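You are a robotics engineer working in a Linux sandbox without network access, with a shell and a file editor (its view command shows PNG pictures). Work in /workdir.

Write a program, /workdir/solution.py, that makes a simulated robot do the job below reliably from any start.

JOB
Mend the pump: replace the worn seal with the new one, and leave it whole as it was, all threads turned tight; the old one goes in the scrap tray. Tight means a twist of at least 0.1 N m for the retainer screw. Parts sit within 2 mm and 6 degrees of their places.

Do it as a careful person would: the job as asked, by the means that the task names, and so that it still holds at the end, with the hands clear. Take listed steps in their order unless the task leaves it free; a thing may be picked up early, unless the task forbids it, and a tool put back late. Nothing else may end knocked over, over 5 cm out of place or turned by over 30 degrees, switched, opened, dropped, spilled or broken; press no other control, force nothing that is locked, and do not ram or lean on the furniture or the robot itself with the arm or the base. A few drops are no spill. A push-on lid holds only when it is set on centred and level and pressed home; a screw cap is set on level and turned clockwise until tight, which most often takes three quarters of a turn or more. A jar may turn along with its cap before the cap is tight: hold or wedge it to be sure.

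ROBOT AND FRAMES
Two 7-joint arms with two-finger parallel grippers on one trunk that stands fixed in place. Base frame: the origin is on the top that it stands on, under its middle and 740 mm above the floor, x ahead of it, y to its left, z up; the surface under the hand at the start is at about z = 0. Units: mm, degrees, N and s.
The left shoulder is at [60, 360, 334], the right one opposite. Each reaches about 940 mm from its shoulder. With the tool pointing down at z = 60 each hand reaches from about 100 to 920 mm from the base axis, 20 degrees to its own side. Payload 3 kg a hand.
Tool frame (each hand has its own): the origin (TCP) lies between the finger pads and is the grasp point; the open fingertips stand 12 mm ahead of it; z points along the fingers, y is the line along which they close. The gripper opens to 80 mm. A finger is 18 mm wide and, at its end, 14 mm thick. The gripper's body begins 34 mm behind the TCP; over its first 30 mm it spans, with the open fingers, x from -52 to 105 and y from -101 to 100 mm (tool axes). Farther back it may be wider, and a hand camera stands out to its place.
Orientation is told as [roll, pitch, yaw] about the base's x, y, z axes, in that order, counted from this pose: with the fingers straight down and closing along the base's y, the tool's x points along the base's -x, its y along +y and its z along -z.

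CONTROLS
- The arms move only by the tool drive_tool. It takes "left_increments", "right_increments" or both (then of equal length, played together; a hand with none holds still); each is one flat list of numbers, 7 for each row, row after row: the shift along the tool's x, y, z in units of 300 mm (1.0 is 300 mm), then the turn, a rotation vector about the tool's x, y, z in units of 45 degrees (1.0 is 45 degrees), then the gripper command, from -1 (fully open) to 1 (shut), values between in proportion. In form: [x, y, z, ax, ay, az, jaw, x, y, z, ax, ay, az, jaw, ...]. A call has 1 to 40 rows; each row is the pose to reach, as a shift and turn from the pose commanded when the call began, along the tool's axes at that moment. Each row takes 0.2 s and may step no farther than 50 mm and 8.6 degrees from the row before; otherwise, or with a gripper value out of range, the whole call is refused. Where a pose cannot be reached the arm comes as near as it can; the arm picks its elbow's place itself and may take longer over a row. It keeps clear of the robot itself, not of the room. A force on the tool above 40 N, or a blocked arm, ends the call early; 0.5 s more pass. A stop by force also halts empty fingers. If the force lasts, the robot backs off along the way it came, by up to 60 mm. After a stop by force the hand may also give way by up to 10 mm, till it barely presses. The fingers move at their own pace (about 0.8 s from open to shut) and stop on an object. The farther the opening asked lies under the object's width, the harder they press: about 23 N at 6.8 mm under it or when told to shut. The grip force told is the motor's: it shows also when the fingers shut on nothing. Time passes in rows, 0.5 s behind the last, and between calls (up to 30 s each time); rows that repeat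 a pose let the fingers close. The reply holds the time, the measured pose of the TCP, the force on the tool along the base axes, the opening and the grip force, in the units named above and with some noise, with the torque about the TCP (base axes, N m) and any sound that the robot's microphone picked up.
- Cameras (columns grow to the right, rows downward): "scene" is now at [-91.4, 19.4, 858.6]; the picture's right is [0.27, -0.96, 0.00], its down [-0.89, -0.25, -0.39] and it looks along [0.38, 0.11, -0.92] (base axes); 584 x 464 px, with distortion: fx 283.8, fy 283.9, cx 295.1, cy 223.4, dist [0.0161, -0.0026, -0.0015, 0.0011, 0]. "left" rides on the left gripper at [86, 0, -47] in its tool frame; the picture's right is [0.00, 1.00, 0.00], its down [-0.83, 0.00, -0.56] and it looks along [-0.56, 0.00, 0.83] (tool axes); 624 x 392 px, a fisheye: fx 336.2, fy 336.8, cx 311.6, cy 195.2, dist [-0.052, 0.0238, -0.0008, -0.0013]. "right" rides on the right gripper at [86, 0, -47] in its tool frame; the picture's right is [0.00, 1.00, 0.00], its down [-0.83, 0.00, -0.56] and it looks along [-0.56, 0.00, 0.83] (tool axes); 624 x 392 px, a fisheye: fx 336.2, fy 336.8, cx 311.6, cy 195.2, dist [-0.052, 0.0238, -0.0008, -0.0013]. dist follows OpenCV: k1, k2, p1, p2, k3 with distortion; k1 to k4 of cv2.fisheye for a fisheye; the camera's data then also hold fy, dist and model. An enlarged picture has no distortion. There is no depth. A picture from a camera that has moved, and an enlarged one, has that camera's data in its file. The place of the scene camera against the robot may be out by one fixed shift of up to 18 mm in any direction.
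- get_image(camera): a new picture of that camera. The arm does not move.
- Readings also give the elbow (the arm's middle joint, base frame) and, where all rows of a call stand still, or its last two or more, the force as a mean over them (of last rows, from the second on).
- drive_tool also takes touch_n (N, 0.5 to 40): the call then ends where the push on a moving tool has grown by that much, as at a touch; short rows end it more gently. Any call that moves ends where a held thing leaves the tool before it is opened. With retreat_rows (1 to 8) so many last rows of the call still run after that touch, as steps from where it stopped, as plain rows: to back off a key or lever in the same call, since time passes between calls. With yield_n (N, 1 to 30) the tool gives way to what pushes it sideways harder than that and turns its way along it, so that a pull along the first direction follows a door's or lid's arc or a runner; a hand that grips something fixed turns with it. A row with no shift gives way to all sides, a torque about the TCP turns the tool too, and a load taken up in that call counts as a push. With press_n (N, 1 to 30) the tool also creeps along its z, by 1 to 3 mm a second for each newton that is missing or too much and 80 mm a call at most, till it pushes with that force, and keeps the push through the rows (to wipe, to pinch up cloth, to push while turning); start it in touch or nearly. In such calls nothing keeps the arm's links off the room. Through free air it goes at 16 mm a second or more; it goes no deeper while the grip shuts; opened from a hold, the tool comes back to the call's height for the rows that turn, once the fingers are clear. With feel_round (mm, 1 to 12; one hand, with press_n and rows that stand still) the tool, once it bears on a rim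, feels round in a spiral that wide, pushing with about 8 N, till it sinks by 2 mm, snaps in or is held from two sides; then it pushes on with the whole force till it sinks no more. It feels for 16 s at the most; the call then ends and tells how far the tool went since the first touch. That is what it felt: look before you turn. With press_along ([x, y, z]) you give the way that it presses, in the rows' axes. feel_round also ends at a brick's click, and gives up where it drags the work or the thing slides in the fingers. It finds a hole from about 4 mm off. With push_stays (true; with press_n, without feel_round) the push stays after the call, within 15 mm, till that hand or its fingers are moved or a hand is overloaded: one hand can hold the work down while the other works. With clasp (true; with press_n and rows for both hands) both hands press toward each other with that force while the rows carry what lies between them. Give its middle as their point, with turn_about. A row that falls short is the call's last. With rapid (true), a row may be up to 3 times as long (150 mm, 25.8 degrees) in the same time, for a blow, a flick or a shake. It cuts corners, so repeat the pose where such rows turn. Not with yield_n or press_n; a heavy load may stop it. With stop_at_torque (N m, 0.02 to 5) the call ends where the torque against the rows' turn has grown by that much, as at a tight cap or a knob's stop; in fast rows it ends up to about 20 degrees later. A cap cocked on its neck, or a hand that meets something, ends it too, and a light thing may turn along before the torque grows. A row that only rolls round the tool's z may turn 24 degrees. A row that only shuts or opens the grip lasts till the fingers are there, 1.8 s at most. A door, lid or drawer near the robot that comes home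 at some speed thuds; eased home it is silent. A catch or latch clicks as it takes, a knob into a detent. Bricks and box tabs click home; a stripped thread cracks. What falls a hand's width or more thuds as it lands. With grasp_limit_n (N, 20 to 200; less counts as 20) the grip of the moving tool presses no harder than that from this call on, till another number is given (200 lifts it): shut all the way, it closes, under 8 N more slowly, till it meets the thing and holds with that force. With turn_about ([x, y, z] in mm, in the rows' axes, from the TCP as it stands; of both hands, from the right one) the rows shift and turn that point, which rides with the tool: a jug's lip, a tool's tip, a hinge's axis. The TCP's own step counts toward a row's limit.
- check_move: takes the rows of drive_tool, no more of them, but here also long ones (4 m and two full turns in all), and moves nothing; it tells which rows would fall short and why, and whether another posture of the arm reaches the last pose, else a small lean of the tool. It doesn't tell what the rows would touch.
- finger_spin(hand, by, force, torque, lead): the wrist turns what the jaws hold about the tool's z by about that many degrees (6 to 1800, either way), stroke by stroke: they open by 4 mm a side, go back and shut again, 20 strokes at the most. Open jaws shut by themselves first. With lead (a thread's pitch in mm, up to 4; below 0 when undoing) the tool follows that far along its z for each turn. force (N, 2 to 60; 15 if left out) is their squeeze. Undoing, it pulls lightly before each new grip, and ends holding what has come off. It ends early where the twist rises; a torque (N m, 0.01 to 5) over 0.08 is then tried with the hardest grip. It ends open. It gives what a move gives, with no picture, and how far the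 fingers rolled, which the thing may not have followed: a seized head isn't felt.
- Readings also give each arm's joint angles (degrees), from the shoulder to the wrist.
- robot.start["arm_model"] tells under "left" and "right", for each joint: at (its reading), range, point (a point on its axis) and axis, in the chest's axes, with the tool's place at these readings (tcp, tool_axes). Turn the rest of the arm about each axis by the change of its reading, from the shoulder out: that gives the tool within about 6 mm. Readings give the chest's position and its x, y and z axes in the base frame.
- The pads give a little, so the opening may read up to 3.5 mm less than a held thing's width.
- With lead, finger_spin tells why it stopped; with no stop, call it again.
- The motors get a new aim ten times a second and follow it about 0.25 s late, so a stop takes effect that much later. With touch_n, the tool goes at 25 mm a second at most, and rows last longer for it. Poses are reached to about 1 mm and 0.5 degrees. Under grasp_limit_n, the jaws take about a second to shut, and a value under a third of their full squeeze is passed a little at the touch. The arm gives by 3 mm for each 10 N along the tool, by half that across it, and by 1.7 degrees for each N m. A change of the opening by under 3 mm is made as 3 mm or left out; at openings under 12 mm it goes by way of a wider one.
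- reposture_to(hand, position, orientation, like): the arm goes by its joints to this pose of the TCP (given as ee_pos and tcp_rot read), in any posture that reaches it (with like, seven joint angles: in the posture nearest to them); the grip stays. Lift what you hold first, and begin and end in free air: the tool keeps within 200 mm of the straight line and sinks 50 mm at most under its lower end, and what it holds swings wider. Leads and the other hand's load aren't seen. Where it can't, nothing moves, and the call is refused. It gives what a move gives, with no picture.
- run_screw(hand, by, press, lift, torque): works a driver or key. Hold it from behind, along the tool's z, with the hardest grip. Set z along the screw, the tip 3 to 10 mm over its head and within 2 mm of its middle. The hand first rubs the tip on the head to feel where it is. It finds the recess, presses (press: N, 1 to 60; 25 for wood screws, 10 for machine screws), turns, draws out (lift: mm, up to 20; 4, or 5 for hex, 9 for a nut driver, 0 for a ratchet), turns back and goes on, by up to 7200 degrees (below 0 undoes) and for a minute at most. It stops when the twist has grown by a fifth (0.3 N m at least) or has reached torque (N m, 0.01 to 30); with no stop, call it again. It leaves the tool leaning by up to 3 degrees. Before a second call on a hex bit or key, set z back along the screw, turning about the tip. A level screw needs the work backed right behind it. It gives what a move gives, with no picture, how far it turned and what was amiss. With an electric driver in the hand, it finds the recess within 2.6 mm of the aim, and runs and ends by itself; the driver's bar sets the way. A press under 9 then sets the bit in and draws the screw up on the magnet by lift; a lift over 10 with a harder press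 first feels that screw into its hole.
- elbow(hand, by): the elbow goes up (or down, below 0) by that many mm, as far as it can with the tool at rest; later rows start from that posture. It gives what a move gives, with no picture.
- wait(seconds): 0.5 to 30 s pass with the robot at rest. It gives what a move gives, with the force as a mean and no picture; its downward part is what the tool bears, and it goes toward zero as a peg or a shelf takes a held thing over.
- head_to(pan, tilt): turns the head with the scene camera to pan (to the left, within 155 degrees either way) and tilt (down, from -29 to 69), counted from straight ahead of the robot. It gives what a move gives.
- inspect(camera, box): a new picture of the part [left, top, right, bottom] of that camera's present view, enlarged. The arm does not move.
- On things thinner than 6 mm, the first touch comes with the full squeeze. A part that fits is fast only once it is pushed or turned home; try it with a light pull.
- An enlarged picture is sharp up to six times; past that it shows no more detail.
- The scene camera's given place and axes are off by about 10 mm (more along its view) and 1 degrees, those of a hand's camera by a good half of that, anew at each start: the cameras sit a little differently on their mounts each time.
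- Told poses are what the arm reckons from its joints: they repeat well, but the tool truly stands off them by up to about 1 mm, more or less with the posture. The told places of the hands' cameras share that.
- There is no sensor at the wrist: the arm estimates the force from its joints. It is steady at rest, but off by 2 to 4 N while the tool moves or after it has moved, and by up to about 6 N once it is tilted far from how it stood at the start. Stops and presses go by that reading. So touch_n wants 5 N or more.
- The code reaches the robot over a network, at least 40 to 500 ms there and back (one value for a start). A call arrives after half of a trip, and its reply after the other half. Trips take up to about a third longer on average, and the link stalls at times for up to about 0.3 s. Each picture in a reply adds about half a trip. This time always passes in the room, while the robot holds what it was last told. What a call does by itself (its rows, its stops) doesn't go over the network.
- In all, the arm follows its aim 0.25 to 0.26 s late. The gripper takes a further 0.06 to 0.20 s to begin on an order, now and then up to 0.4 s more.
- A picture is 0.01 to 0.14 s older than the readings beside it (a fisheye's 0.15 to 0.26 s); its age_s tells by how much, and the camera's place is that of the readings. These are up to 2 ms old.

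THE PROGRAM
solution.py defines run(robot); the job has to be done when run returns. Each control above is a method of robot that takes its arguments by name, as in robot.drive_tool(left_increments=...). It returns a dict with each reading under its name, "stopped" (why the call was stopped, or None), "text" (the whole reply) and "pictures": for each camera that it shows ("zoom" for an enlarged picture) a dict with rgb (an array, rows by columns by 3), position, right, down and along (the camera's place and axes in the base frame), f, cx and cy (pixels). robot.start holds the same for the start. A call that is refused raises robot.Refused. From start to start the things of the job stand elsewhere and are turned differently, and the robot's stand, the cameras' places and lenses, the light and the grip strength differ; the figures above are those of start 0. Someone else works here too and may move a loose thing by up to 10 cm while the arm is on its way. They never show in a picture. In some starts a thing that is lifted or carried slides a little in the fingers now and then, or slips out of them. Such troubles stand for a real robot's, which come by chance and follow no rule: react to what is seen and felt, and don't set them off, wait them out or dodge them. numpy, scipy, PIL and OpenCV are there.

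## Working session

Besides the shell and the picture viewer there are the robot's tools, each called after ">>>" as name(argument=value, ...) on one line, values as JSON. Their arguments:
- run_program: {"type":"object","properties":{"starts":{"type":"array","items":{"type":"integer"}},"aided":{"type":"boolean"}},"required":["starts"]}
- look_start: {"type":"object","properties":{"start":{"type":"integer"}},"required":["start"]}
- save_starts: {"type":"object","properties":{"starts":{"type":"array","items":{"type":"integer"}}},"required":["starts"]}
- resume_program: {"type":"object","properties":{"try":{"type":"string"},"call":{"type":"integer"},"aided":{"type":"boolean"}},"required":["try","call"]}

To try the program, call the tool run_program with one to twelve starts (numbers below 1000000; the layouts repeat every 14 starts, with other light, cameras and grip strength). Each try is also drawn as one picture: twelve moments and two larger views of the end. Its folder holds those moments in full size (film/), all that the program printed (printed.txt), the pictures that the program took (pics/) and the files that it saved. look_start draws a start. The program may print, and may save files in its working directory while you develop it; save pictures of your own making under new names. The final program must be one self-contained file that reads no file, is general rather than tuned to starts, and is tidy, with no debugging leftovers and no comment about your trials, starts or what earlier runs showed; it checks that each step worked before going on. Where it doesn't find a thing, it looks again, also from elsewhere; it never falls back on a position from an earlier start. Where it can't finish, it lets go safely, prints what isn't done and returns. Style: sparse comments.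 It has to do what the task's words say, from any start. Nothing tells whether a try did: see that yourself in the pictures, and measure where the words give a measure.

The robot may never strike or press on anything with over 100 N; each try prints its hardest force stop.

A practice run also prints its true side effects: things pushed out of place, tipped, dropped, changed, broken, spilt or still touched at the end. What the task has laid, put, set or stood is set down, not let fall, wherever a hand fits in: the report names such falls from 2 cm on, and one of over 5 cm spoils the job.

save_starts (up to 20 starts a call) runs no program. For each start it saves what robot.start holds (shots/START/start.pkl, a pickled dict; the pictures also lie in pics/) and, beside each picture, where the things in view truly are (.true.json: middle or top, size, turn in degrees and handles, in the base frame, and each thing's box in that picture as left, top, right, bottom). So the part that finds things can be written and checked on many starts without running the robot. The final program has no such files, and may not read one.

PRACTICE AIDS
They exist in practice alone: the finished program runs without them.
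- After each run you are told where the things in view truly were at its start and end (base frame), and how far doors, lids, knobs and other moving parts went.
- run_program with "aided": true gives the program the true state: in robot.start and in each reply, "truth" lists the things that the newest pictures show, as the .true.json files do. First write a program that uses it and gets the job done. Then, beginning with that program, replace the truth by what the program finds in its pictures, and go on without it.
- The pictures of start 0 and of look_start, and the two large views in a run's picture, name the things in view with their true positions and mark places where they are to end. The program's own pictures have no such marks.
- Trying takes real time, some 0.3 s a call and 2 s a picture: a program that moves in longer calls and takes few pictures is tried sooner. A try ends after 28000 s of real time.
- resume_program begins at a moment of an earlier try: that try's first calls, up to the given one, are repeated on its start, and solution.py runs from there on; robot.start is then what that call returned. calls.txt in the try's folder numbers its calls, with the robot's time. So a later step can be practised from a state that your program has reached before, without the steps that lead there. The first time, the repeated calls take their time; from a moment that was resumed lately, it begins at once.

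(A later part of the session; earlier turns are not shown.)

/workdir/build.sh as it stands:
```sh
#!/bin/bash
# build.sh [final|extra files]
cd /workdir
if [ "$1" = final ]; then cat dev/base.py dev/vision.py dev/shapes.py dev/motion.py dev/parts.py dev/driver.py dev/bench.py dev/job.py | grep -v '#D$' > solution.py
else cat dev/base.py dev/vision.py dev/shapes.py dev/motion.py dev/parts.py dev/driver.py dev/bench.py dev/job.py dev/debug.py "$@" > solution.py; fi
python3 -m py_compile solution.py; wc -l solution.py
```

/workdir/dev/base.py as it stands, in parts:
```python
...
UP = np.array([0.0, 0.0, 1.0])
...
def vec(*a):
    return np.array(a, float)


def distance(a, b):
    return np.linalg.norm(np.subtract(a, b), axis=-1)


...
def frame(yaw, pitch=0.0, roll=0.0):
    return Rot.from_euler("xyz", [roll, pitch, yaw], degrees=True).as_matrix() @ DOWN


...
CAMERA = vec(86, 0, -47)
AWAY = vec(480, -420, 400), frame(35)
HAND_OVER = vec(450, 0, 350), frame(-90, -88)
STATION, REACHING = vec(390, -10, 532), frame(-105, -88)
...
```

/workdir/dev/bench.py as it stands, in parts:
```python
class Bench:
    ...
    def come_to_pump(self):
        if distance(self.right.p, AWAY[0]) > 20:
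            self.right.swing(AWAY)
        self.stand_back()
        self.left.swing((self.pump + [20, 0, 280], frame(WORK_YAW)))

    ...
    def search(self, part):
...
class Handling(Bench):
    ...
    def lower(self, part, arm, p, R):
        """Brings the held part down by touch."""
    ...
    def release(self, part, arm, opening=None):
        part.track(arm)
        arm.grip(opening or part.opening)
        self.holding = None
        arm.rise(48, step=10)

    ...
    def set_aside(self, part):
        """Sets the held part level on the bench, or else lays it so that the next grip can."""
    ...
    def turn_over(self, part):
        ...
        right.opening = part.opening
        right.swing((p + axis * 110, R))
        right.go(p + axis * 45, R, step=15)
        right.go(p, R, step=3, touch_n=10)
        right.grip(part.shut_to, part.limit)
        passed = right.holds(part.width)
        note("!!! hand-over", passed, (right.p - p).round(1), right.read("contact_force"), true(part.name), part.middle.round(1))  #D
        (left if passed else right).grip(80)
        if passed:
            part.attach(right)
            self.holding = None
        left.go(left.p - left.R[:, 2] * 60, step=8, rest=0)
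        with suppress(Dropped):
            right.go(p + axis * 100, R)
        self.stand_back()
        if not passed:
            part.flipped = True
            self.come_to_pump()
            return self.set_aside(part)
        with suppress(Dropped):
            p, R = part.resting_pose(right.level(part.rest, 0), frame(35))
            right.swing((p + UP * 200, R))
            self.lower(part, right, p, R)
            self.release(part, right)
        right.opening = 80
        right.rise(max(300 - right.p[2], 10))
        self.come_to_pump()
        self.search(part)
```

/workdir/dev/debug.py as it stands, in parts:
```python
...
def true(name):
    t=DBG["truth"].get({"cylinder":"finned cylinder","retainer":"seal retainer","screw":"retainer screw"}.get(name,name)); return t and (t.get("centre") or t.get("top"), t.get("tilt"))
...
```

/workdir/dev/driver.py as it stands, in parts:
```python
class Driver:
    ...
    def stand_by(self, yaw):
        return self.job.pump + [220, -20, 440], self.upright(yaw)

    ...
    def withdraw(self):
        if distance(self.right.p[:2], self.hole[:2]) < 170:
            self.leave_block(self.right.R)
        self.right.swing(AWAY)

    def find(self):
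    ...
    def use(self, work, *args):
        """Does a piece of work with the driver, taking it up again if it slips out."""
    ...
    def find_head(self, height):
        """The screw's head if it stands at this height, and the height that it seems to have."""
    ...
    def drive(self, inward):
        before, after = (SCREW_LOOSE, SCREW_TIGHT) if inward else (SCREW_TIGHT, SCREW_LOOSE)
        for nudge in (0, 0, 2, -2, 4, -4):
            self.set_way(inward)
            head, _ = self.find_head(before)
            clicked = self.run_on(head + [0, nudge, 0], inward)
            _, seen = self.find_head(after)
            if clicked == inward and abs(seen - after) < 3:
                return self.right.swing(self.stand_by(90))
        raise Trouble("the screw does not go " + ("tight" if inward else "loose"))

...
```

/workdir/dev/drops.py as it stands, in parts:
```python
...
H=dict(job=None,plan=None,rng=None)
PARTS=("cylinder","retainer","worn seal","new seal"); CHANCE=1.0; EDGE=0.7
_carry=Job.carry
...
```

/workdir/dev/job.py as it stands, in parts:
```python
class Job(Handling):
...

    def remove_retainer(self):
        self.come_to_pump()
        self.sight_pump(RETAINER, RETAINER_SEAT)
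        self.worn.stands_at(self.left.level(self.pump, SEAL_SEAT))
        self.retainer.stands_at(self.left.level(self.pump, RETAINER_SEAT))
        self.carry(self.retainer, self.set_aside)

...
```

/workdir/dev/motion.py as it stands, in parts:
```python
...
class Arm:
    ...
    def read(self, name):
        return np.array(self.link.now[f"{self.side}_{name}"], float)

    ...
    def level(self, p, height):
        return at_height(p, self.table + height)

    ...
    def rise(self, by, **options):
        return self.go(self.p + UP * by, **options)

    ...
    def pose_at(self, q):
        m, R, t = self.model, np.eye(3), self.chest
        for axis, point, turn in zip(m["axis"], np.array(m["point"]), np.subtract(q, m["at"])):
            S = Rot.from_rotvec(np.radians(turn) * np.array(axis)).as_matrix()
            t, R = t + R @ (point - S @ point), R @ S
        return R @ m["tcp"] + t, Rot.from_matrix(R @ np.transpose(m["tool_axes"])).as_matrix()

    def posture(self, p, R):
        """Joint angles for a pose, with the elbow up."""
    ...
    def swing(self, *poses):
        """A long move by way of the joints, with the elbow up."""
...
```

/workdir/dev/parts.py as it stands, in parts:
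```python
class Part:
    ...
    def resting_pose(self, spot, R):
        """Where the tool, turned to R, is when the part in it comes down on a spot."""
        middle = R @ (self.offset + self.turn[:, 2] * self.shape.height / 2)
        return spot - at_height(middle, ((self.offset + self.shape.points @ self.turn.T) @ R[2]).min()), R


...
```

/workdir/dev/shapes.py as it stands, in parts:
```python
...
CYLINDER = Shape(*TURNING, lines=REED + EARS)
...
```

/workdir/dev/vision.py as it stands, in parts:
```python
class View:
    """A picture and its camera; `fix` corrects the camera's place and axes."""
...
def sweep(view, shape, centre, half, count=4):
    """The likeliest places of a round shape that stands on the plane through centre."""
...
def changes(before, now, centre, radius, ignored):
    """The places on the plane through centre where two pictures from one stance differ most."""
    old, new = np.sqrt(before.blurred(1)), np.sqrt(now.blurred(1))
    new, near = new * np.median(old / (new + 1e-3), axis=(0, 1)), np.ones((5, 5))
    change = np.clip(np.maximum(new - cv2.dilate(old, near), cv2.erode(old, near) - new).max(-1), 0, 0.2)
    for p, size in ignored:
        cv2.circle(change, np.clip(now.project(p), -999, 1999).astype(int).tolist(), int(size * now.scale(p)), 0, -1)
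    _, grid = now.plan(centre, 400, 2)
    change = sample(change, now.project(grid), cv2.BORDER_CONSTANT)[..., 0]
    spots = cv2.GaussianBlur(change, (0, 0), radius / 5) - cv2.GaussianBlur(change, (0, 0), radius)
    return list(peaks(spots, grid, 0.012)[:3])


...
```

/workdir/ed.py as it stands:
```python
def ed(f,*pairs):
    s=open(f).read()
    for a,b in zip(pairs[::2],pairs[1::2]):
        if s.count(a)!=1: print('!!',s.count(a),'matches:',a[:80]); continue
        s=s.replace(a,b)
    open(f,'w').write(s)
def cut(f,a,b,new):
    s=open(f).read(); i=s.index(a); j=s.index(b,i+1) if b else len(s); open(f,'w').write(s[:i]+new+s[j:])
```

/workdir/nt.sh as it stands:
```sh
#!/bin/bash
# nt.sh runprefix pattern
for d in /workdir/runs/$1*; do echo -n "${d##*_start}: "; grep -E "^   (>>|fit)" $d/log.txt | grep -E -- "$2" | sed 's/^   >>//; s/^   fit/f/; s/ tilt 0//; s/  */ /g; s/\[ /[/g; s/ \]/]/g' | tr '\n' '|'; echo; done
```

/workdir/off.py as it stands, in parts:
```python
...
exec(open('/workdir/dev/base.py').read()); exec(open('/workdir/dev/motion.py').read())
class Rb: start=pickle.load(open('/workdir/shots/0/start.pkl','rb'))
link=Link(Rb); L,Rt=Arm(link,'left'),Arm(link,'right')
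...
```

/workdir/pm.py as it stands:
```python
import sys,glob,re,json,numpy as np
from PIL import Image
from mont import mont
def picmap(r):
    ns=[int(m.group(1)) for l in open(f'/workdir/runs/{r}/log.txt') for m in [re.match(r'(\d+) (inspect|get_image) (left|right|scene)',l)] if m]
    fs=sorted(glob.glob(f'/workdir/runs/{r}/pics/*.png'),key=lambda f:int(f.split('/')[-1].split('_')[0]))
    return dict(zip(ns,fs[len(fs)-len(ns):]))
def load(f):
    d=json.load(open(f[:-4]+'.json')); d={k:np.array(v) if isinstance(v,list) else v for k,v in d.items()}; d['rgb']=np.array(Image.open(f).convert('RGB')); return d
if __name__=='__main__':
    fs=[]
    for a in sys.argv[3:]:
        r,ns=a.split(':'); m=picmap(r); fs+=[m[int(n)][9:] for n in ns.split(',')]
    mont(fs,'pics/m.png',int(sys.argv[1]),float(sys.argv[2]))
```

View /workdir/pics/m.png

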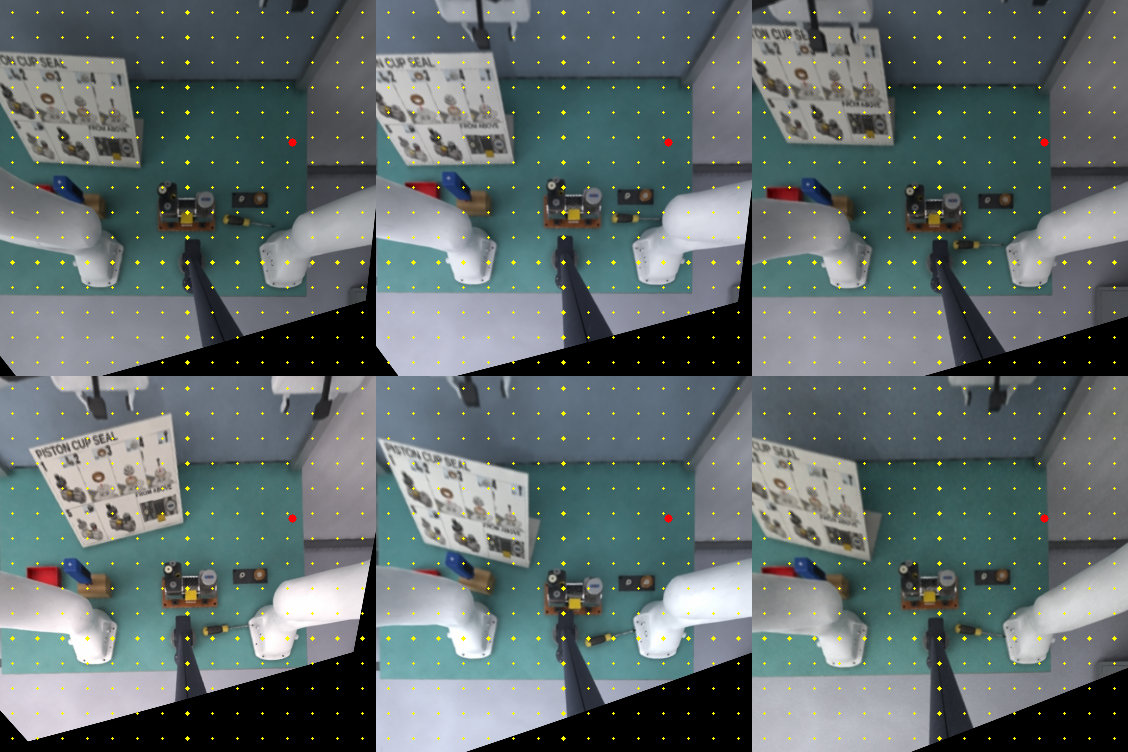

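```bash
cd /workdir; python3 - <<'E'
import json,glob,os
for d in sorted(glob.glob('shots/*'),key=lambda s:int(s.split('/')[1])):
    for f in glob.glob(d+'/pics/*scene*.true.json'):
        t=json.load(open(f)); t=t if isinstance(t,list) else t.get('things',t)
        s=int(d.split('/')[1]); print(s,s%14,[(x['name'][:8],x.get('centre') or x.get('top'),x.get('yaw')) for x in t if x['name'][:4] in('finn','elec')])
E
```

```text
0 0 [('finned c', [190.0, -40.0, 134.0], -90.0), ('electric', [211.0, 390.0, 159.0], -90.0)]
1 1 [('finned c', [190.0, -40.0, 134.0], -90.0), ('electric', [211.0, 390.0, 159.0], -90.0)]
2 2 [('finned c', [190.0, -90.0, 134.0], -90.0), ('electric', [211.0, 340.0, 159.0], -90.0)]
3 3 [('finned c', [190.0, -40.0, 134.0], -90.0), ('electric', [211.0, 390.0, 159.0], -90.0)]
4 4 [('finned c', [190.0, -40.0, 134.0], -90.0), ('electric', [211.0, 390.0, 159.0], -90.0), ('electric', [210.0, 390.0, 55.0], None)]
5 5 [('finned c', [190.0, -40.0, 134.0], -90.0), ('electric', [211.0, 390.0, 159.0], -90.0), ('electric', [210.0, 390.0, 55.0], None)]
6 6 [('finned c', [190.0, -40.0, 134.0], -90.0), ('electric', [211.0, 390.0, 159.0], -90.0)]
7 7 [('finned c', [190.0, -40.0, 134.0], -90.0)]
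8 8 [('finned c', [190.0, -40.0, 134.0], -90.0), ('electric', [211.0, 390.0, 159.0], -90.0), ('electric', [210.0, 390.0, 55.0], None)]
9 9 [('finned c', [190.0, -40.0, 134.0], -90.0), ('electric', [211.0, 390.0, 159.0], -90.0), ('electric', [210.0, 390.0, 55.0], None)]
10 10 [('finned c', [190.0, -40.0, 134.0], -90.0), ('electric', [211.0, 390.0, 159.0], -90.0), ('electric', [210.0, 390.0, 55.0], None)]
11 11 [('finned c', [190.0, -90.0, 134.0], -90.0), ('electric', [211.0, 340.0, 159.0], -90.0)]
12 12 [('finned c', [140.0, -90.0, 134.0], -90.0), ('electric', [199.0, 333.0, 159.0], -101.0)]
13 13 [('finned c', [190.0, -40.0, 134.0], -90.0), ('electric', [211.0, 390.0, 159.0], -90.0)]
14 0 [('finned c', [190.0, -40.0, 134.0], -90.0), ('electric', [211.0, 390.0, 159.0], -90.0)]
16 2 [('finned c', [190.0, -90.0, 134.0], -90.0), ('electric', [211.0, 340.0, 159.0], -90.0)]
17 3 [('finned c', [190.0, -40.0, 134.0], -90.0), ('electric', [211.0, 390.0, 159.0], -90.0)]
18 4 [('finned c', [190.0, -40.0, 134.0], -90.0), ('electric', [211.0, 390.0, 159.0], -90.0)]
20 6 [('finned c', [190.0, -40.0, 134.0], -90.0), ('electric', [211.0, 390.0, 159.0], -90.0)]
23 9 [('finned c', [190.0, -40.0, 134.0], -90.0), ('electric', [211.0, 390.0, 159.0], -90.0)]
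25 11 [('finned c', [190.0, -90.0, 134.0], -90.0)]
26 12 [('finned c', [140.0, -90.0, 134.0], -90.0)]
30 2 [('finned c', [190.0, -90.0, 134.0], -90.0), ('electric', [211.0, 340.0, 159.0], -90.0)]
39 11 [('finned c', [190.0, -90.0, 134.0], -90.0)]
40 12 [('finned c', [140.0, -90.0, 134.0], -90.0)]
44 2 [('finned c', [190.0, -90.0, 134.0], -90.0)]
54 12 [('finned c', [140.0, -90.0, 134.0], -90.0)]
68 12 [('finned c', [140.0, -90.0, 134.0], -90.0)]
77 7 [('finned c', [190.0, -40.0, 134.0], -90.0), ('electric', [211.0, 390.0, 159.0], -90.0)]
101 3 [('finned c', [190.0, -40.0, 134.0], -90.0), ('electric', [211.0, 390.0, 159.0], -90.0)]
505 1 [('finned c', [190.0, -40.0, 134.0], -90.0), ('electric', [211.0, 390.0, 159.0], -90.0)]
1002 8 [('finned c', [190.0, -40.0, 134.0], -90.0), ('electric', [211.0, 390.0, 159.0], -90.0)]
20003 11 [('finned c', [190.0, -90.0, 134.0], -90.0)]
300004 12 [('finned c', [140.0, -90.0, 134.0], -90.0), ('electric', [199.0, 333.0, 159.0], -101.0)]
```

```bash
cd /workdir; python3 - <<'E'
exec(open('off.py').read())
import pickle,glob,json
def chain(A,q):
    m,R,t=A.model,np.eye(3),A.chest; P=[]
    for axis,point,turn in zip(m["axis"],np.array(m["point"]),np.subtract(q,m["at"])):
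        P.append(R@point+t); S=Rot.from_rotvec(np.radians(turn)*np.array(axis)).as_matrix(); t,R=t+R@(point-S@point),R@S
    p,Rr=A.pose_at(q); P.append(p-Rr[:,2]*70)
    return np.vstack([np.linspace(a,b,12) for a,b in zip(P[1:],P[2:])]),np.array(P)
lefts={'seal20':(vec(250,-310,30),frame(185)),'seal200':(vec(250,-310,200),frame(185)),'seal200b':(vec(200,-310,200),frame(185)),'s260':(vec(250,-260,200),frame(185)),'look240':(vec(200,-310,240),frame(175,25)),'look240b':(vec(290,-240,240),frame(175,25)),'ov':(vec(280,-150,350),frame(180,25)),'cyl':(vec(430,-220,200),frame(120))}
print(list(lefts))
for w in [(480,-420,400),(560,-300,400),(560,-300,450),(600,-280,400),(600,-280,450),(540,-320,430),(600,-300,300)]:
    q=Rt.posture(vec(*w),frame(35)); C,P=chain(Rt,q)
    print(w,q.round(),P[3].round(),P[5].round(),[int(distance(C[:,None],chain(L,L.posture(*l))[0][None]).min()) for l in lefts.values()])
errs=[]
for d in sorted(glob.glob('shots/*'),key=lambda s:int(s.split('/')[1])):
    st=pickle.load(open(d+'/start.pkl','rb')); t=json.load(open(glob.glob(d+'/pics/*scene*.true.json')[0])); t=t if isinstance(t,list) else t['things']
    c=[x['centre'] for x in t if x['name'].startswith('finn')][0]
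    ps=sweep(View(st['pictures']['scene']),CYLINDER,vec(330,0,110),400,3)
    errs.append(min(((p-c)[:2] for p in ps),key=lambda e:abs(e).sum()).round().tolist())
print(errs)
E
```

```text
['seal20', 'seal200', 'seal200b', 's260', 'look240', 'look240b', 'ov', 'cyl']
(480, -420, 400) [ -8. -24.  -0. 133.   0.  71. -43.] [   7. -353.  656.] [ 393. -408.  607.] [234, 197, 152, 217, 111, 225, 292, 267]
(560, -300, 400) [  7. -10.   0. 120.   0.  70. -28.] [  86. -357.  660.] [ 473. -310.  607.] [234, 197, 152, 217, 111, 225, 269, 224]
(560, -300, 450) [  7. -11.   0. 113.   0.  77. -28.] [  83. -357.  660.] [ 473. -310.  657.] [234, 197, 152, 217, 111, 225, 286, 254]
(600, -280, 400) [  8.  -3.  -0. 112.   0.  71. -27.] [ 127. -350.  654.] [ 513. -293.  607.] [234, 197, 152, 217, 111, 225, 267, 244]
(600, -280, 450) [  8.  -3.  -0. 105.   0.  78. -27.] [ 124. -351.  654.] [ 513. -293.  657.] [234, 197, 152, 217, 111, 225, 279, 273]
(540, -320, 430) [  5. -14.  -0. 120.   0.  74. -30.] [  62. -360.  661.] [ 452. -327.  637.] [234, 197, 152, 217, 111, 225, 284, 240]
(600, -300, 300) [  6.   1.  -0. 122.   0.  57. -29.] [ 148. -350.  648.] [ 513. -310.  507.] [234, 197, 152, 217, 111, 225, 243, 200]
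[[-0.0, -15.0], [2.0, 8.0], [12.0, -4.0], [-8.0, -4.0], [-0.0, 22.0], [-5.0, 3.0], [19.0, -9.0], [-28.0, 9.0], [-29.0, 21.0], [-6.0, 4.0], [13.0, 10.0], [-4.0, 24.0], [16.0, -6.0], [-8.0, 20.0], [-5.0, 4.0], [-10.0, 11.0], [18.0, 4.0], [-2.0, -4.0], [1.0, -8.0], [19.0, 9.0], [-2.0, -1.0], [16.0, 6.0], [-5.0, -7.0], [-2.0, 5.0], [3.0, -4.0], [19.0, 11.0], [0.0, 12.0], [0.0, -7.0], [1.0, -4.0], [14.0, 2.0], [18.0, -8.0], [7.0, 3.0], [16.0, -12.0], [-6.0, -12.0]]
```

```bash
cd /workdir; python3 - <<'E'
from ed import *
ed('dev/base.py','AWAY = vec(480, -420, 400), frame(35)\n','AWAY, HOLDING = (vec(480, -420, 400), frame(35)), (vec(560, -270, 380), frame(35))\n')
ed('dev/driver.py','        self.right.swing(AWAY)\n','        self.right.swing(HOLDING if self.held else AWAY)\n',
'''            head, _ = self.find_head(before)
''','''            head, seen = self.find_head(before)
            if abs(seen - after) < 2:
                head, _ = self.find_head(after)
''','''                return self.right.swing(self.stand_by(90))
''','''                return
''')
ed('dev/bench.py','''        if distance(self.right.p, AWAY[0]) > 20:
            self.right.swing(AWAY)
''','')
cut('dev/bench.py','''        if not passed:
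''',None,'''        if passed:
            with suppress(Dropped):
                p, R = part.resting_pose(right.level(part.rest, 0), frame(35))
                right.swing((p + UP * 200, R))
                self.lower(part, right, p, R)
                self.release(part, right)
        right.opening, part.flipped = 80, not passed
        right.rise(max(300 - right.p[2], 10))
        right.swing(AWAY)
        self.come_to_pump()
        self.search(part) if passed else self.set_aside(part)
''')
ed('dev/job.py','''    def remove_retainer(self):
''','''    def remove_retainer(self):
        self.driver.use(self.driver.withdraw)
''')
E
sed -i 's/CHANCE=1.0; EDGE=0.7/CHANCE=0.4; EDGE=0.35/' dev/drops.py; ./build.sh dev/drops.py; grep -h "dropped" runs/02[0-6]*/log.txt runs/031*/log.txt | grep '!!!' | cut -c1-80 | head -40
```

```text
1645 solution.py
   >>117 !!! dropped worn seal [192.4 -39.1 285.7]
   >>255 !!! dropped cylinder [ 429.9 -219.2  180. ]
   >>148 !!! dropped worn seal [190.1 -38.8 307.1]
   >>46 !!! dropped cylinder [215.8 -53.1 200.6]
   >>46 !!! dropped cylinder [236.8 -65.1 200.5]
   >>67 !!! dropped cylinder [380.5 -26.1 361.7]
   >>93 !!! dropped cylinder [368.3 -46.1 218.4]
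   >>234 !!! dropped retainer [262.4 -48.6 199.9]
   >>256 !!! dropped retainer [ 98.7 350.3 627.9]
   >>46 !!! dropped cylinder [ 213.5 -102.5  200.5]
   >>46 !!! dropped cylinder [223.9 -58.  199.4]
   >>186 !!! dropped retainer [245.  -48.6 200.1]
   >>299 !!! dropped worn seal [207.4 -46.9 205.3]
   >>359 !!! dropped new seal [210.2 -47.4 203.6]
   >>452 !!! dropped retainer [185.1 -41.4 200. ]
   >>135 !!! dropped worn seal [247.5 597.9 125. ]
   >>161 !!! dropped worn seal [277.5 620.2 319.8]
   >>130 !!! dropped worn seal [255.5 600.8  29.2]
   >>118 !!! dropped worn seal [421.8  97.5 301.3]
   >>108 !!! dropped retainer [191.2 -39.5 191. ]
   >>154 !!! dropped new seal [ 250.3 -258.3   49.9]
   >>304 !!! dropped cylinder [ 429.4 -168.5   87.7]
```

>>> run_program(starts=[0,1,2,3,4,5,6,7,11,12], aided=true)

```text
start 0: the program ran to its end; ended at 400 s after 205 calls; force stops 0; side effects: rs worn was dropped, not set down; picture: runs/032_start0/film.png
truly, at the start (base frame, mm): new seal middle [250.0, -260.0, 20.0], turned -90.0 degrees; finned cylinder middle [190.0, -40.0, 134.0], turned -90.0 degrees; cup seal leaflet middle [483.0, 404.0, 133.0], turned -93.0 degrees; electric cross screwdriver middle [211.0, 390.0, 159.0], turned -90.0 degrees
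truly, at the end (base frame, mm): new seal middle [250.0, -260.0, 20.0], turned -90.0 degrees; seal retainer middle [341.0, -60.0, 8.0], turned -89.0 degrees; finned cylinder middle [431.0, -169.0, 24.0], turned -90.0 degrees; retainer screw middle [340.0, -60.0, 13.0], turned 118.0 degrees; worn seal middle [244.0, -68.0, 33.0], turned -150.0 degrees; scrap tray top [250.0, 600.0, 4.0], turned -180.0 degrees
truly, parts that move: way bar (green end pushed in: it drives in; red: o slides from -5 (shut) to 5 (open) mm: -5 at the start, -5 to -5 on the way, -5 at the end; electric cross screwdriver shaft turns from 0 (shut) to 360 (open) degrees: -0 at the start, -0 to 6765.1 on the way, 6765.1 at the end
Stopped: the worn seal is out of reach. Not done: scrap the worn seal, fit the new seal, refit the retainer, tighten the screw, put the driver back, refit the cylinder.

start 1: the program ran to its end; ended at 163 s after 93 calls; force stops 1, the hardest at 40 N; side effects: rs cylinder is still touched; picture: runs/032_start1/film.png
truly, at the start (base frame, mm): new seal middle [250.0, -260.0, 20.0], turned -90.0 degrees; finned cylinder middle [190.0, -40.0, 134.0], turned -90.0 degrees; scrap tray top [250.0, 600.0, 4.0], turned -180.0 degrees; cup seal leaflet middle [497.0, 444.0, 133.0], turned -79.0 degrees; electric cross screwdriver middle [211.0, 390.0, 159.0], turned -90.0 degrees
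truly, at the end (base frame, mm): new seal middle [250.0, -260.0, 20.0], turned -90.0 degrees; seal retainer middle [190.0, -40.0, 139.0], turned -90.0 degrees; finned cylinder middle [516.0, -149.0, 484.0], turned 115.0 degrees; retainer screw middle [190.0, -40.0, 137.0], turned -90.0 degrees; worn seal middle [190.0, -40.0, 134.0], turned -90.0 degrees; electric cross screwdriver middle [211.0, 390.0, 159.0], turned -90.0 degrees
truly, parts that move: way bar (green end pushed in: it drives in; red: o slides from -5 (shut) to 5 (open) mm: -5 at the start, -5 to -5 on the way, -5 at the end; electric cross screwdriver shaft turns from 0 (shut) to 360 (open) degrees: -0 at the start, -0 to -0 on the way, -0 at the end
Stopped: the right arm falls short. Not done: take off the cylinder, undo the screw, take off the retainer, scrap the worn seal, fit the new seal, refit the retainer, tighten the screw, put the driver back, refit the cylinder.

start 2: the program ran to its end; ended at 615 s after 328 calls; force stops 0; side effects: none; picture: runs/032_start2/film.png
truly, at the start (base frame, mm): new seal middle [250.0, -310.0, 20.0], turned -90.0 degrees; finned cylinder middle [190.0, -90.0, 134.0], turned -90.0 degrees; scrap tray top [250.0, 550.0, 4.0], turned -180.0 degrees; cup seal leaflet middle [473.0, 410.0, 133.0], turned -89.0 degrees; electric cross screwdriver middle [211.0, 340.0, 159.0], turned -90.0 degrees; tool block middle [210.0, 340.0, 35.0], turned -90.0 degrees
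truly, at the end (base frame, mm): new seal middle [189.0, -90.0, 134.0], turned -155.0 degrees; seal retainer middle [444.0, -90.0, 8.0], turned 78.0 degrees; finned cylinder middle [430.0, -220.0, 24.0], turned -90.0 degrees; retainer screw middle [412.0, -81.0, 4.0], turned -107.0 degrees; worn seal middle [253.0, 550.0, 8.0], turned 147.0 degrees; scrap tray top [250.0, 553.0, 4.0], turned 180.0 degrees; returned twin pump middle [181.0, -30.0, 120.0], turned -90.0 degrees; electric cross screwdriver middle [213.0, 338.0, 159.0], turned -90.0 degrees; cross screwdriver middle [163.0, -285.0, 15.0], turned -90.0 degrees
truly, parts that move: way bar (green end pushed in: it drives in; red: o slides from -5 (shut) to 5 (open) mm: -5 at the start, -5 to -5 on the way, -5 at the end; electric cross screwdriver shaft turns from 0 (shut) to 360 (open) degrees: -0 at the start, -0 to 5780.8 on the way, 5780.8 at the end
Stopped: the right arm falls short. Not done: refit the retainer, tighten the screw, put the driver back, refit the cylinder.

start 3: the program ran to its end; ended at 624 s after 333 calls; force stops 0; side effects: none; picture: runs/032_start3/film.png
truly, at the start (base frame, mm): new seal middle [250.0, -260.0, 20.0], turned -90.0 degrees; finned cylinder middle [190.0, -40.0, 134.0], turned -90.0 degrees; scrap tray top [250.0, 600.0, 4.0], turned -180.0 degrees; cup seal leaflet middle [492.0, 430.0, 133.0], turned -96.0 degrees; electric cross screwdriver middle [211.0, 390.0, 159.0], turned -90.0 degrees; way bar (green end pushed in: it drives in; red: o middle [216.0, 390.0, 108.0], slid to -5.0 (shut -5.0, open 5.0)
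truly, at the end (base frame, mm): new seal middle [191.0, -40.0, 134.0], turned -156.0 degrees; seal retainer middle [265.0, -64.0, 12.0], turned -108.0 degrees; finned cylinder middle [430.0, -170.0, 24.0], turned -90.0 degrees; worn seal middle [255.0, 601.0, 8.0], turned 149.0 degrees; scrap tray top [250.0, 601.0, 4.0], turned 180.0 degrees; electric cross screwdriver middle [212.0, 390.0, 159.0], turned -89.0 degrees
truly, parts that move: way bar (green end pushed in: it drives in; red: o slides from -5 (shut) to 5 (open) mm: -5 at the start, -5 to -5 on the way, -5 at the end; electric cross screwdriver shaft turns from 0 (shut) to 360 (open) degrees: -0 at the start, -0 to 4759.9 on the way, 4759.9 at the end
Stopped: the retainer is out of reach. Not done: refit the retainer, tighten the screw, put the driver back, refit the cylinder.

start 4: the program ran to its end; ended at 653 s after 359 calls; force stops 0; side effects: none; picture: runs/032_start4/film.png
truly, at the start (base frame, mm): new seal middle [250.0, -260.0, 20.0], turned -90.0 degrees; finned cylinder middle [190.0, -40.0, 134.0], turned -90.0 degrees; scrap tray top [250.0, 600.0, 4.0], turned -180.0 degrees; cup seal leaflet middle [514.0, 377.0, 133.0], turned -100.0 degrees; electric cross screwdriver middle [211.0, 390.0, 159.0], turned -90.0 degrees; way bar (green end pushed in: it drives in; red: o middle [216.0, 390.0, 108.0], slid to -5.0 (shut -5.0, open 5.0); electric cross screwdriver shaft middle [210.0, 390.0, 55.0], turned to -0.0 degrees (shut 0.0, open 360.0); tool block middle [210.0, 390.0, 35.0], turned -90.0 degrees
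truly, at the end (base frame, mm): new seal middle [189.0, -41.0, 134.0], turned -159.0 degrees; seal retainer middle [189.0, -40.0, 139.0], turned -92.0 degrees; finned cylinder middle [190.0, -41.0, 134.0], turned -91.0 degrees; retainer screw middle [189.0, -40.0, 137.0], turned 175.0 degrees; worn seal middle [258.0, 601.0, 8.0], turned 103.0 degrees; scrap tray top [250.0, 604.0, 4.0], turned -180.0 degrees; returned twin pump middle [181.0, 20.0, 120.0], turned -90.0 degrees; cross screwdriver middle [150.0, -240.0, 15.0], turned -97.0 degrees; electric cross screwdriver middle [212.0, 389.0, 159.0], turned -90.0 degrees
truly, parts that move: way bar (green end pushed in: it drives in; red: o slides from -5 (shut) to 5 (open) mm: -5 at the start, -5 to 5 on the way, -5 at the end; electric cross screwdriver shaft turns from 0 (shut) to 360 (open) degrees: -0 at the start, -0 to 5781.4 on the way, 3525.5 at the end
The pump is mended.

start 5: the program ran to its end; ended at 991 s after 496 calls; force stops 0; side effects: none; picture: runs/032_start5/film.png
truly, at the start (base frame, mm): new seal middle [250.0, -260.0, 20.0], turned -90.0 degrees; finned cylinder middle [190.0, -40.0, 134.0], turned -90.0 degrees; scrap tray top [250.0, 600.0, 4.0], turned -180.0 degrees; cup seal leaflet middle [574.0, 384.0, 133.0], turned -91.0 degrees; electric cross screwdriver middle [211.0, 390.0, 159.0], turned -90.0 degrees; way bar (green end pushed in: it drives in; red: o middle [216.0, 390.0, 108.0], slid to -5.0 (shut -5.0, open 5.0); electric cross screwdriver shaft middle [210.0, 390.0, 55.0], turned to -0.0 degrees (shut 0.0, open 360.0)
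truly, at the end (base frame, mm): new seal middle [190.0, -40.0, 134.0], turned -140.0 degrees; seal retainer middle [190.0, -41.0, 139.0], turned -91.0 degrees; finned cylinder middle [190.0, -40.0, 134.0], turned -91.0 degrees; retainer screw middle [190.0, -40.0, 137.0], turned -173.0 degrees; worn seal middle [255.0, 602.0, 8.0], turned 149.0 degrees; scrap tray top [250.0, 603.0, 4.0], turned 180.0 degrees; returned twin pump middle [181.0, 20.0, 120.0], turned -90.0 degrees; cross screwdriver middle [74.0, -158.0, 15.0], turned -90.0 degrees
truly, parts that move: way bar (green end pushed in: it drives in; red: o slides from -5 (shut) to 5 (open) mm: -5 at the start, -5 to 5 on the way, -5 at the end; electric cross screwdriver shaft turns from 0 (shut) to 360 (open) degrees: -0 at the start, -0 to 5882.5 on the way, 3645.4 at the end
The pump is mended.

start 6: the program ran to its end; ended at 674 s after 335 calls; force stops 0; side effects: none; picture: runs/032_start6/film.png
truly, at the start (base frame, mm): new seal middle [250.0, -260.0, 20.0], turned -90.0 degrees; finned cylinder middle [190.0, -40.0, 134.0], turned -90.0 degrees; scrap tray top [250.0, 600.0, 4.0], turned -180.0 degrees; cup seal leaflet middle [478.0, 365.0, 133.0], turned -103.0 degrees; electric cross screwdriver middle [211.0, 390.0, 159.0], turned -90.0 degrees; way bar (green end pushed in: it drives in; red: o middle [216.0, 390.0, 108.0], slid to -5.0 (shut -5.0, open 5.0); tool block middle [210.0, 390.0, 35.0], turned -90.0 degrees
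truly, at the end (base frame, mm): new seal middle [190.0, -40.0, 134.0], turned -157.0 degrees; seal retainer middle [190.0, -40.0, 139.0], turned -93.0 degrees; finned cylinder middle [190.0, -40.0, 134.0], turned -90.0 degrees; retainer screw middle [191.0, -40.0, 137.0], turned 75.0 degrees; worn seal middle [255.0, 603.0, 8.0], turned 149.0 degrees; scrap tray top [250.0, 602.0, 4.0], turned -180.0 degrees; returned twin pump middle [182.0, 20.0, 120.0], turned -90.0 degrees; cross screwdriver middle [133.0, -209.0, 15.0], turned -101.0 degrees; electric cross screwdriver middle [209.0, 388.0, 159.0], turned -90.0 degrees
truly, parts that move: way bar (green end pushed in: it drives in; red: o slides from -5 (shut) to 5 (open) mm: -5 at the start, -5 to 5 on the way, -5 at the end; electric cross screwdriver shaft turns from 0 (shut) to 360 (open) degrees: -0 at the start, -0 to 6052.2 on the way, 3802.7 at the end
The pump is mended.

start 7: the program ran to its end; ended at 792 s after 422 calls; force stops 3, the hardest at 47 N; side effects: rs retainer on the floor; picture: runs/032_start7/film.png
truly, at the start (base frame, mm): new seal middle [250.0, -260.0, 20.0], turned -90.0 degrees; finned cylinder middle [190.0, -40.0, 134.0], turned -90.0 degrees; scrap tray top [250.0, 600.0, 4.0], turned -180.0 degrees; cup seal leaflet middle [454.0, 336.0, 133.0], turned -80.0 degrees
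truly, at the end (base frame, mm): new seal middle [190.0, -40.0, 134.0], turned -155.0 degrees; seal retainer middle [580.0, -589.0, -732.0], turned -139.0 degrees; finned cylinder middle [430.0, -170.0, 24.0], turned -91.0 degrees; retainer screw middle [279.0, -113.0, 4.0], turned 75.0 degrees; worn seal middle [256.0, 600.0, 8.0], turned 150.0 degrees; scrap tray top [250.0, 603.0, 4.0], turned -180.0 degrees; cup seal leaflet middle [454.0, 336.0, 133.0], turned -80.0 degrees; electric cross screwdriver middle [207.0, 393.0, 159.0], turned -90.0 degrees
truly, parts that move: way bar (green end pushed in: it drives in; red: o slides from -5 (shut) to 5 (open) mm: -5 at the start, -5 to -5 on the way, -5 at the end; electric cross screwdriver shaft turns from 0 (shut) to 360 (open) degrees: -0 at the start, -0 to 6777 on the way, 6777 at the end
Stopped: something is in the left hand's way. Not done: refit the retainer, tighten the screw, put the driver back, refit the cylinder.

start 11: the program ran to its end; ended at 412 s after 225 calls; force stops 0; side effects: rs worn is still touched; rs block power is still touched; picture: runs/032_start11/film.png
truly, at the start (base frame, mm): new seal middle [250.0, -310.0, 20.0], turned -90.0 degrees; finned cylinder middle [190.0, -90.0, 134.0], turned -90.0 degrees; scrap tray top [250.0, 550.0, 4.0], turned -180.0 degrees; cup seal leaflet middle [522.0, 214.0, 133.0], turned -77.0 degrees; electric cross screwdriver middle [211.0, 340.0, 159.0], turned -90.0 degrees; way bar (green end pushed in: it drives in; red: o middle [216.0, 340.0, 108.0], slid to -5.0 (shut -5.0, open 5.0)
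truly, at the end (base frame, mm): new seal middle [250.0, -310.0, 20.0], turned -90.0 degrees; seal retainer middle [339.0, -111.0, 8.0], turned -90.0 degrees; finned cylinder middle [431.0, -219.0, 24.0], turned -91.0 degrees; retainer screw middle [339.0, -111.0, 13.0], turned 137.0 degrees; worn seal middle [337.0, -113.0, 282.0], turned -16.0 degrees; scrap tray top [250.0, 550.0, 4.0], turned -180.0 degrees; electric cross screwdriver middle [555.0, -270.0, 342.0], turned 125.0 degrees; way bar (green end pushed in: it drives in; red: o middle [547.0, -276.0, 292.0], slid to -5.0 (shut -5.0, open 5.0); electric cross screwdriver shaft middle [548.0, -276.0, 239.0], turned to 5632.4 degrees (shut 0.0, open 360.0); returned twin pump middle [181.0, -30.0, 120.0], turned -90.0 degrees; cross screwdriver middle [39.0, -181.0, 15.0], turned -83.0 degrees; cup seal leaflet middle [522.0, 214.0, 133.0], turned -77.0 degrees
truly, parts that move: way bar (green end pushed in: it drives in; red: o slides from -5 (shut) to 5 (open) mm: -5 at the start, -5 to -5 on the way, -5 at the end; electric cross screwdriver shaft turns from 0 (shut) to 360 (open) degrees: -0 at the start, -0 to 5632.4 on the way, 5632.4 at the end
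Stopped: the left arm falls short. Not done: scrap the worn seal, fit the new seal, refit the retainer, tighten the screw, put the driver back, refit the cylinder.

start 12: the program ran to its end; ended at 495 s after 270 calls; force stops 0; side effects: none; picture: runs/032_start12/film.png
truly, at the start (base frame, mm): new seal middle [200.0, -310.0, 20.0], turned -90.0 degrees; finned cylinder middle [140.0, -90.0, 134.0], turned -90.0 degrees; scrap tray top [200.0, 550.0, 4.0], turned -180.0 degrees; cup seal leaflet middle [404.0, 323.0, 133.0], turned -104.0 degrees; electric cross screwdriver middle [199.0, 333.0, 159.0], turned -101.0 degrees; way bar (green end pushed in: it drives in; red: o middle [205.0, 332.0, 109.0], slid to -5.0 (shut -5.0, open 5.0)
truly, at the end (base frame, mm): 
truly, parts that move: way bar (green end pushed in: it drives in; red: o slides from -5 (shut) to 5 (open) mm: -5 at the start, -5 to -5 on the way, -5 at the end; electric cross screwdriver shaft turns from 0 (shut) to 360 (open) degrees: -0 at the start, -0 to 4886.3 on the way, 4886.3 at the end
Stopped: the left arm falls short. Not done: fit the new seal, refit the retainer, tighten the screw, put the driver back, refit the cylinder.
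```

```bash
cd /workdir; ./nt.sh 032 '!!!|place|held' | sed -E 's/[0-9]+ held [a-z ]+ -?[01] [01] False\|//g; s/!!! (dropped|search)[^|]*\|[0-9]+ //g'; grep -c refused runs/032*/log.txt | tr '\n' ' '
```

```text
0: 120 !!! INJECT edge [51. -16. 212.]|121 place [242. -65. 22.] [6.3]|146 place [196. 155. 22.] [6.3, 3.7]|157 place [384. -169. 22.] [6.3, 3.7, 3.0]|157 place [246. -264. 22.] [6.3, 3.7, 3.0]|166 place [246. -194. 22.] [6.3, 3.7, 3.0, 6.2]|177 place [190. -30. 128.] [6.3, 3.7, 3.0, 6.2, 8.1]|178 !!! found worn seal [194.4 26.6 100.1] 87 0.69 ([244.0, -68.0, 33.0], 112)|
1: 45 !!! INJECT edge [32. -18. 200.]|46 place [274. -112. 24.] [14.6]|58 !!! found cylinder [268.8 -110.9 25.7] 180 0.72 ([269.0, -112.0, 24.0], 180)|68 held cylinder -4 60 True|79 !!! hand-over True [0.3 0.6 0.7] [3.2 -2.7 4.] ([451.0, -8.0, 349.0], 97) [450.8 -2. 349.1]|
11: 43 place [189. -80. 146.] [14.1]|58 !!! found cylinder [187.7 -87.6 133.9] 8 0.69 ([190.0, -90.0, 134.0], 0)|70 place [189. -80. 146.] [14.1]|83 !!! found cylinder [186.9 -88.1 134.4] 9 0.69 ([189.0, -90.0, 134.0], 0)|96 held cylinder -7 0 False|193 !!! INJECT edge [27. -9. 206.]|194 place [358. -127. 20.] [8.1]|206 !!! found worn seal [348. -119.2 17.1] 137 0.77 ([348.0, -119.0, 16.0], 140)|216 held worn seal -1 0 True|
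12: 130 !!! INJECT path [208. 47. 263.]|131 place [353. -41. 20.] [12.8]|141 !!! found worn seal [344.7 -46.8 4.5] 2 0.86 ([346.0, -46.0, 4.0], 0)|152 held worn seal -3 0 False|187 held new seal -15 0 False|191 !!! INJECT edge [15. -7. 200.]|192 place [138. -80. 126.] []|221 place [186. -170. 20.] [7.2]|222 !!! found new seal [185.4 -177.3 7.1] 172 0.71 ([187.0, -175.0, 4.0], 180)|259 held new seal -8 0 True|
2: 45 place [418. -216. 23.] [16.1]|57 !!! found cylinder [426.8 -217. 25.3] 2 0.73 ([427.0, -217.0, 24.0], 0)|151 !!! INJECT edge [21. -3. 200.]|152 place [282. -234. 20.] [12.3]|166 !!! found retainer [284.1 -234.7 10.7] 10 1.0 ([285.0, -235.0, 11.0], 11)|247 !!! INJECT path [45. -6. 200.]|248 place [311. -98. 20.] [11.6]|261 !!! found retainer [318.5 -101.9 9.] 175 0.87 ([319.0, -101.0, 8.0], 180)|299 held retainer 1 0 True|310 !!! hand-over True [-0.6 -0.4 0.5] [-1.1 -6.7 -2.1] ([450.0, -13.0, 350.0], 91) [450. -13.7 350.2]|
3: 45 !!! INJECT edge [17. -9. 200.]|46 place [251. -125. 22.] [13.0]|59 !!! found cylinder [233.3 -118.6 25.1] 175 0.62 ([234.0, -117.0, 26.0], 176)|69 held cylinder 15 50 True|79 !!! hand-over True [0.1 -0. 0.5] [-0.9 -3.2 2.4] ([451.0, -3.0, 348.0], 77) [450.7 -3.5 347.8]|95 place [190. -31. 146.] []|117 place [423. -167. 22.] [14.7]|118 !!! found cylinder [431.3 -171.5 24.6] 2 0.68 ([430.0, -170.0, 24.0], 0)|128 held cylinder -1 15 False|272 !!! INJECT edge [25. -3. 200.]|273 place [191. -32. 129.] []|299 place [269. -57. 19.] [10.2]|300 !!! found retainer [264.4 -64.7 7.4] 177 0.78 ([265.0, -64.0, 12.0], 180)|
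4: 145 !!! INJECT path [240. 341. 320.]|146 place [362. 306. 20.] [10.1]|158 !!! found worn seal [362.5 304.1 4.6] 178 0.88 ([363.0, 304.0, 4.0], 180)|169 !!! grasp failed worn seal [0.4 -0.4 26.8]|178 !!! grasp failed worn seal [-0.3 0.1 34.7]|192 held worn seal -7 0 True|
5: 43 !!! INJECT path [0. 1. 174.]|44 place [190. -31. 146.] [11.8]|56 !!! found cylinder [189.4 -40.3 134.9] 6 0.58 ([190.0, -40.0, 134.0], 0)|67 held cylinder -4 4 False|179 !!! INJECT path [67. -199. 203.]|180 place [261. -231. 20.] [9.7]|192 !!! found new seal [262.9 -221.9 5.] 176 0.86 ([263.0, -220.0, 8.0], 180)|231 held new seal -3 0 True|242 !!! hand-over True [-0.1 -0.8 0.5] [3.6 -1.8 0.7] ([451.0, -8.0, 352.0], 95) [451.2 -9.3 351.1]|259 place [191. -31. 126.] []|281 place [454. -36. 20.] [11.8]|282 !!! found new seal [446. -42.2 4.9] 6 0.8 ([444.0, -41.0, 4.0], 0)|288 place [-66. -364. 20.] []|296 place [52. 50. 20.] []|296 place [60. -268. 20.] []|302 place [526. -50. 20.] [11.5]|303 !!! found new seal [524.3 -48.1 4.7] 5 0.78 ([522.0, -47.0, 4.0], 0)|316 held new seal 5 0 False|337 !!! INJECT path [123. -15. 200.]|338 place [312. -54. 19.] [11.7]|350 !!! found retainer [314. -58.1 7.1] 1 0.96 ([312.0, -56.0, 8.0], 0)|
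6: 195 !!! INJECT path [124. -17. 200.]|196 place [310. -55. 20.] [13.2]|210 !!! found retainer [314.5 -57.2 8.3] 0 1.09 ([314.0, -59.0, 8.0], 0)|
7: 109 !!! INJECT path [117. -15. 200.]|110 place [302. -50. 20.] [10.7]|122 !!! found retainer [303.7 -55.5 8.] 1 0.9 ([302.0, -55.0, 8.0], 0)|204 !!! INJECT edge [33. -4. 200.]|205 place [191. -30. 130.] []|233 place [195. 155. 20.] [2.6]|243 place [281. -111. 20.] [2.6, 1.0]|251 place [255. -249. 20.] [2.6, 1.0, 5.2]|257 place [129. -18. 20.] [2.6, 1.0, 5.2]|270 place [384. -170. 20.] [2.6, 1.0, 5.2, 2.8]|270 place [252. -267. 20.] [2.6, 1.0, 5.2, 2.8]|276 place [153. 189. 20.] [2.6, 1.0, 5.2, 2.8]|287 place [620. 200. 20.] [2.6, 1.0, 5.2, 2.8]|293 place [575. 377. 20.] [2.6, 1.0, 5.2, 2.8]|304 place [656. 362. 20.] [2.6, 1.0, 5.2, 2.8]|316 place [58. 439. 20.] [2.6, 1.0, 5.2, 2.8]|317 !!! found retainer [248.2 -263.1 12.5] 155 0.47 ([580.0, -589.0, -732.0], 0)|351 place [77. -256. 20.] []|355 place [55. 50. 20.] []|359 place [-69. -350. 20.] []|359 place [249. -264. 20.] []|365 place [90. 170. 20.] []|375 place [191. -30. 130.] []|388 place [255. 138. 20.] [3.6]|388 place [-1. 22. 20.] [3.6]|401 place [249. 264. 20.] [3.6, -1.5]|412 place [455. 209. 20.] [3.6, -1.5, 8.0]|413 !!! found retainer [465.8 199.3 18.7] 104 0.62 ([580.0, -589.0, -732.0], 0)|
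runs/032_start0/log.txt:2 runs/032_start1/log.txt:0 runs/032_start11/log.txt:0 runs/032_start12/log.txt:0 runs/032_start2/log.txt:0 runs/032_start3/log.txt:1 runs/032_start4/log.txt:0 runs/032_start5/log.txt:4 runs/032_start6/log.txt:0 runs/032_start7/log.txt:9 
```

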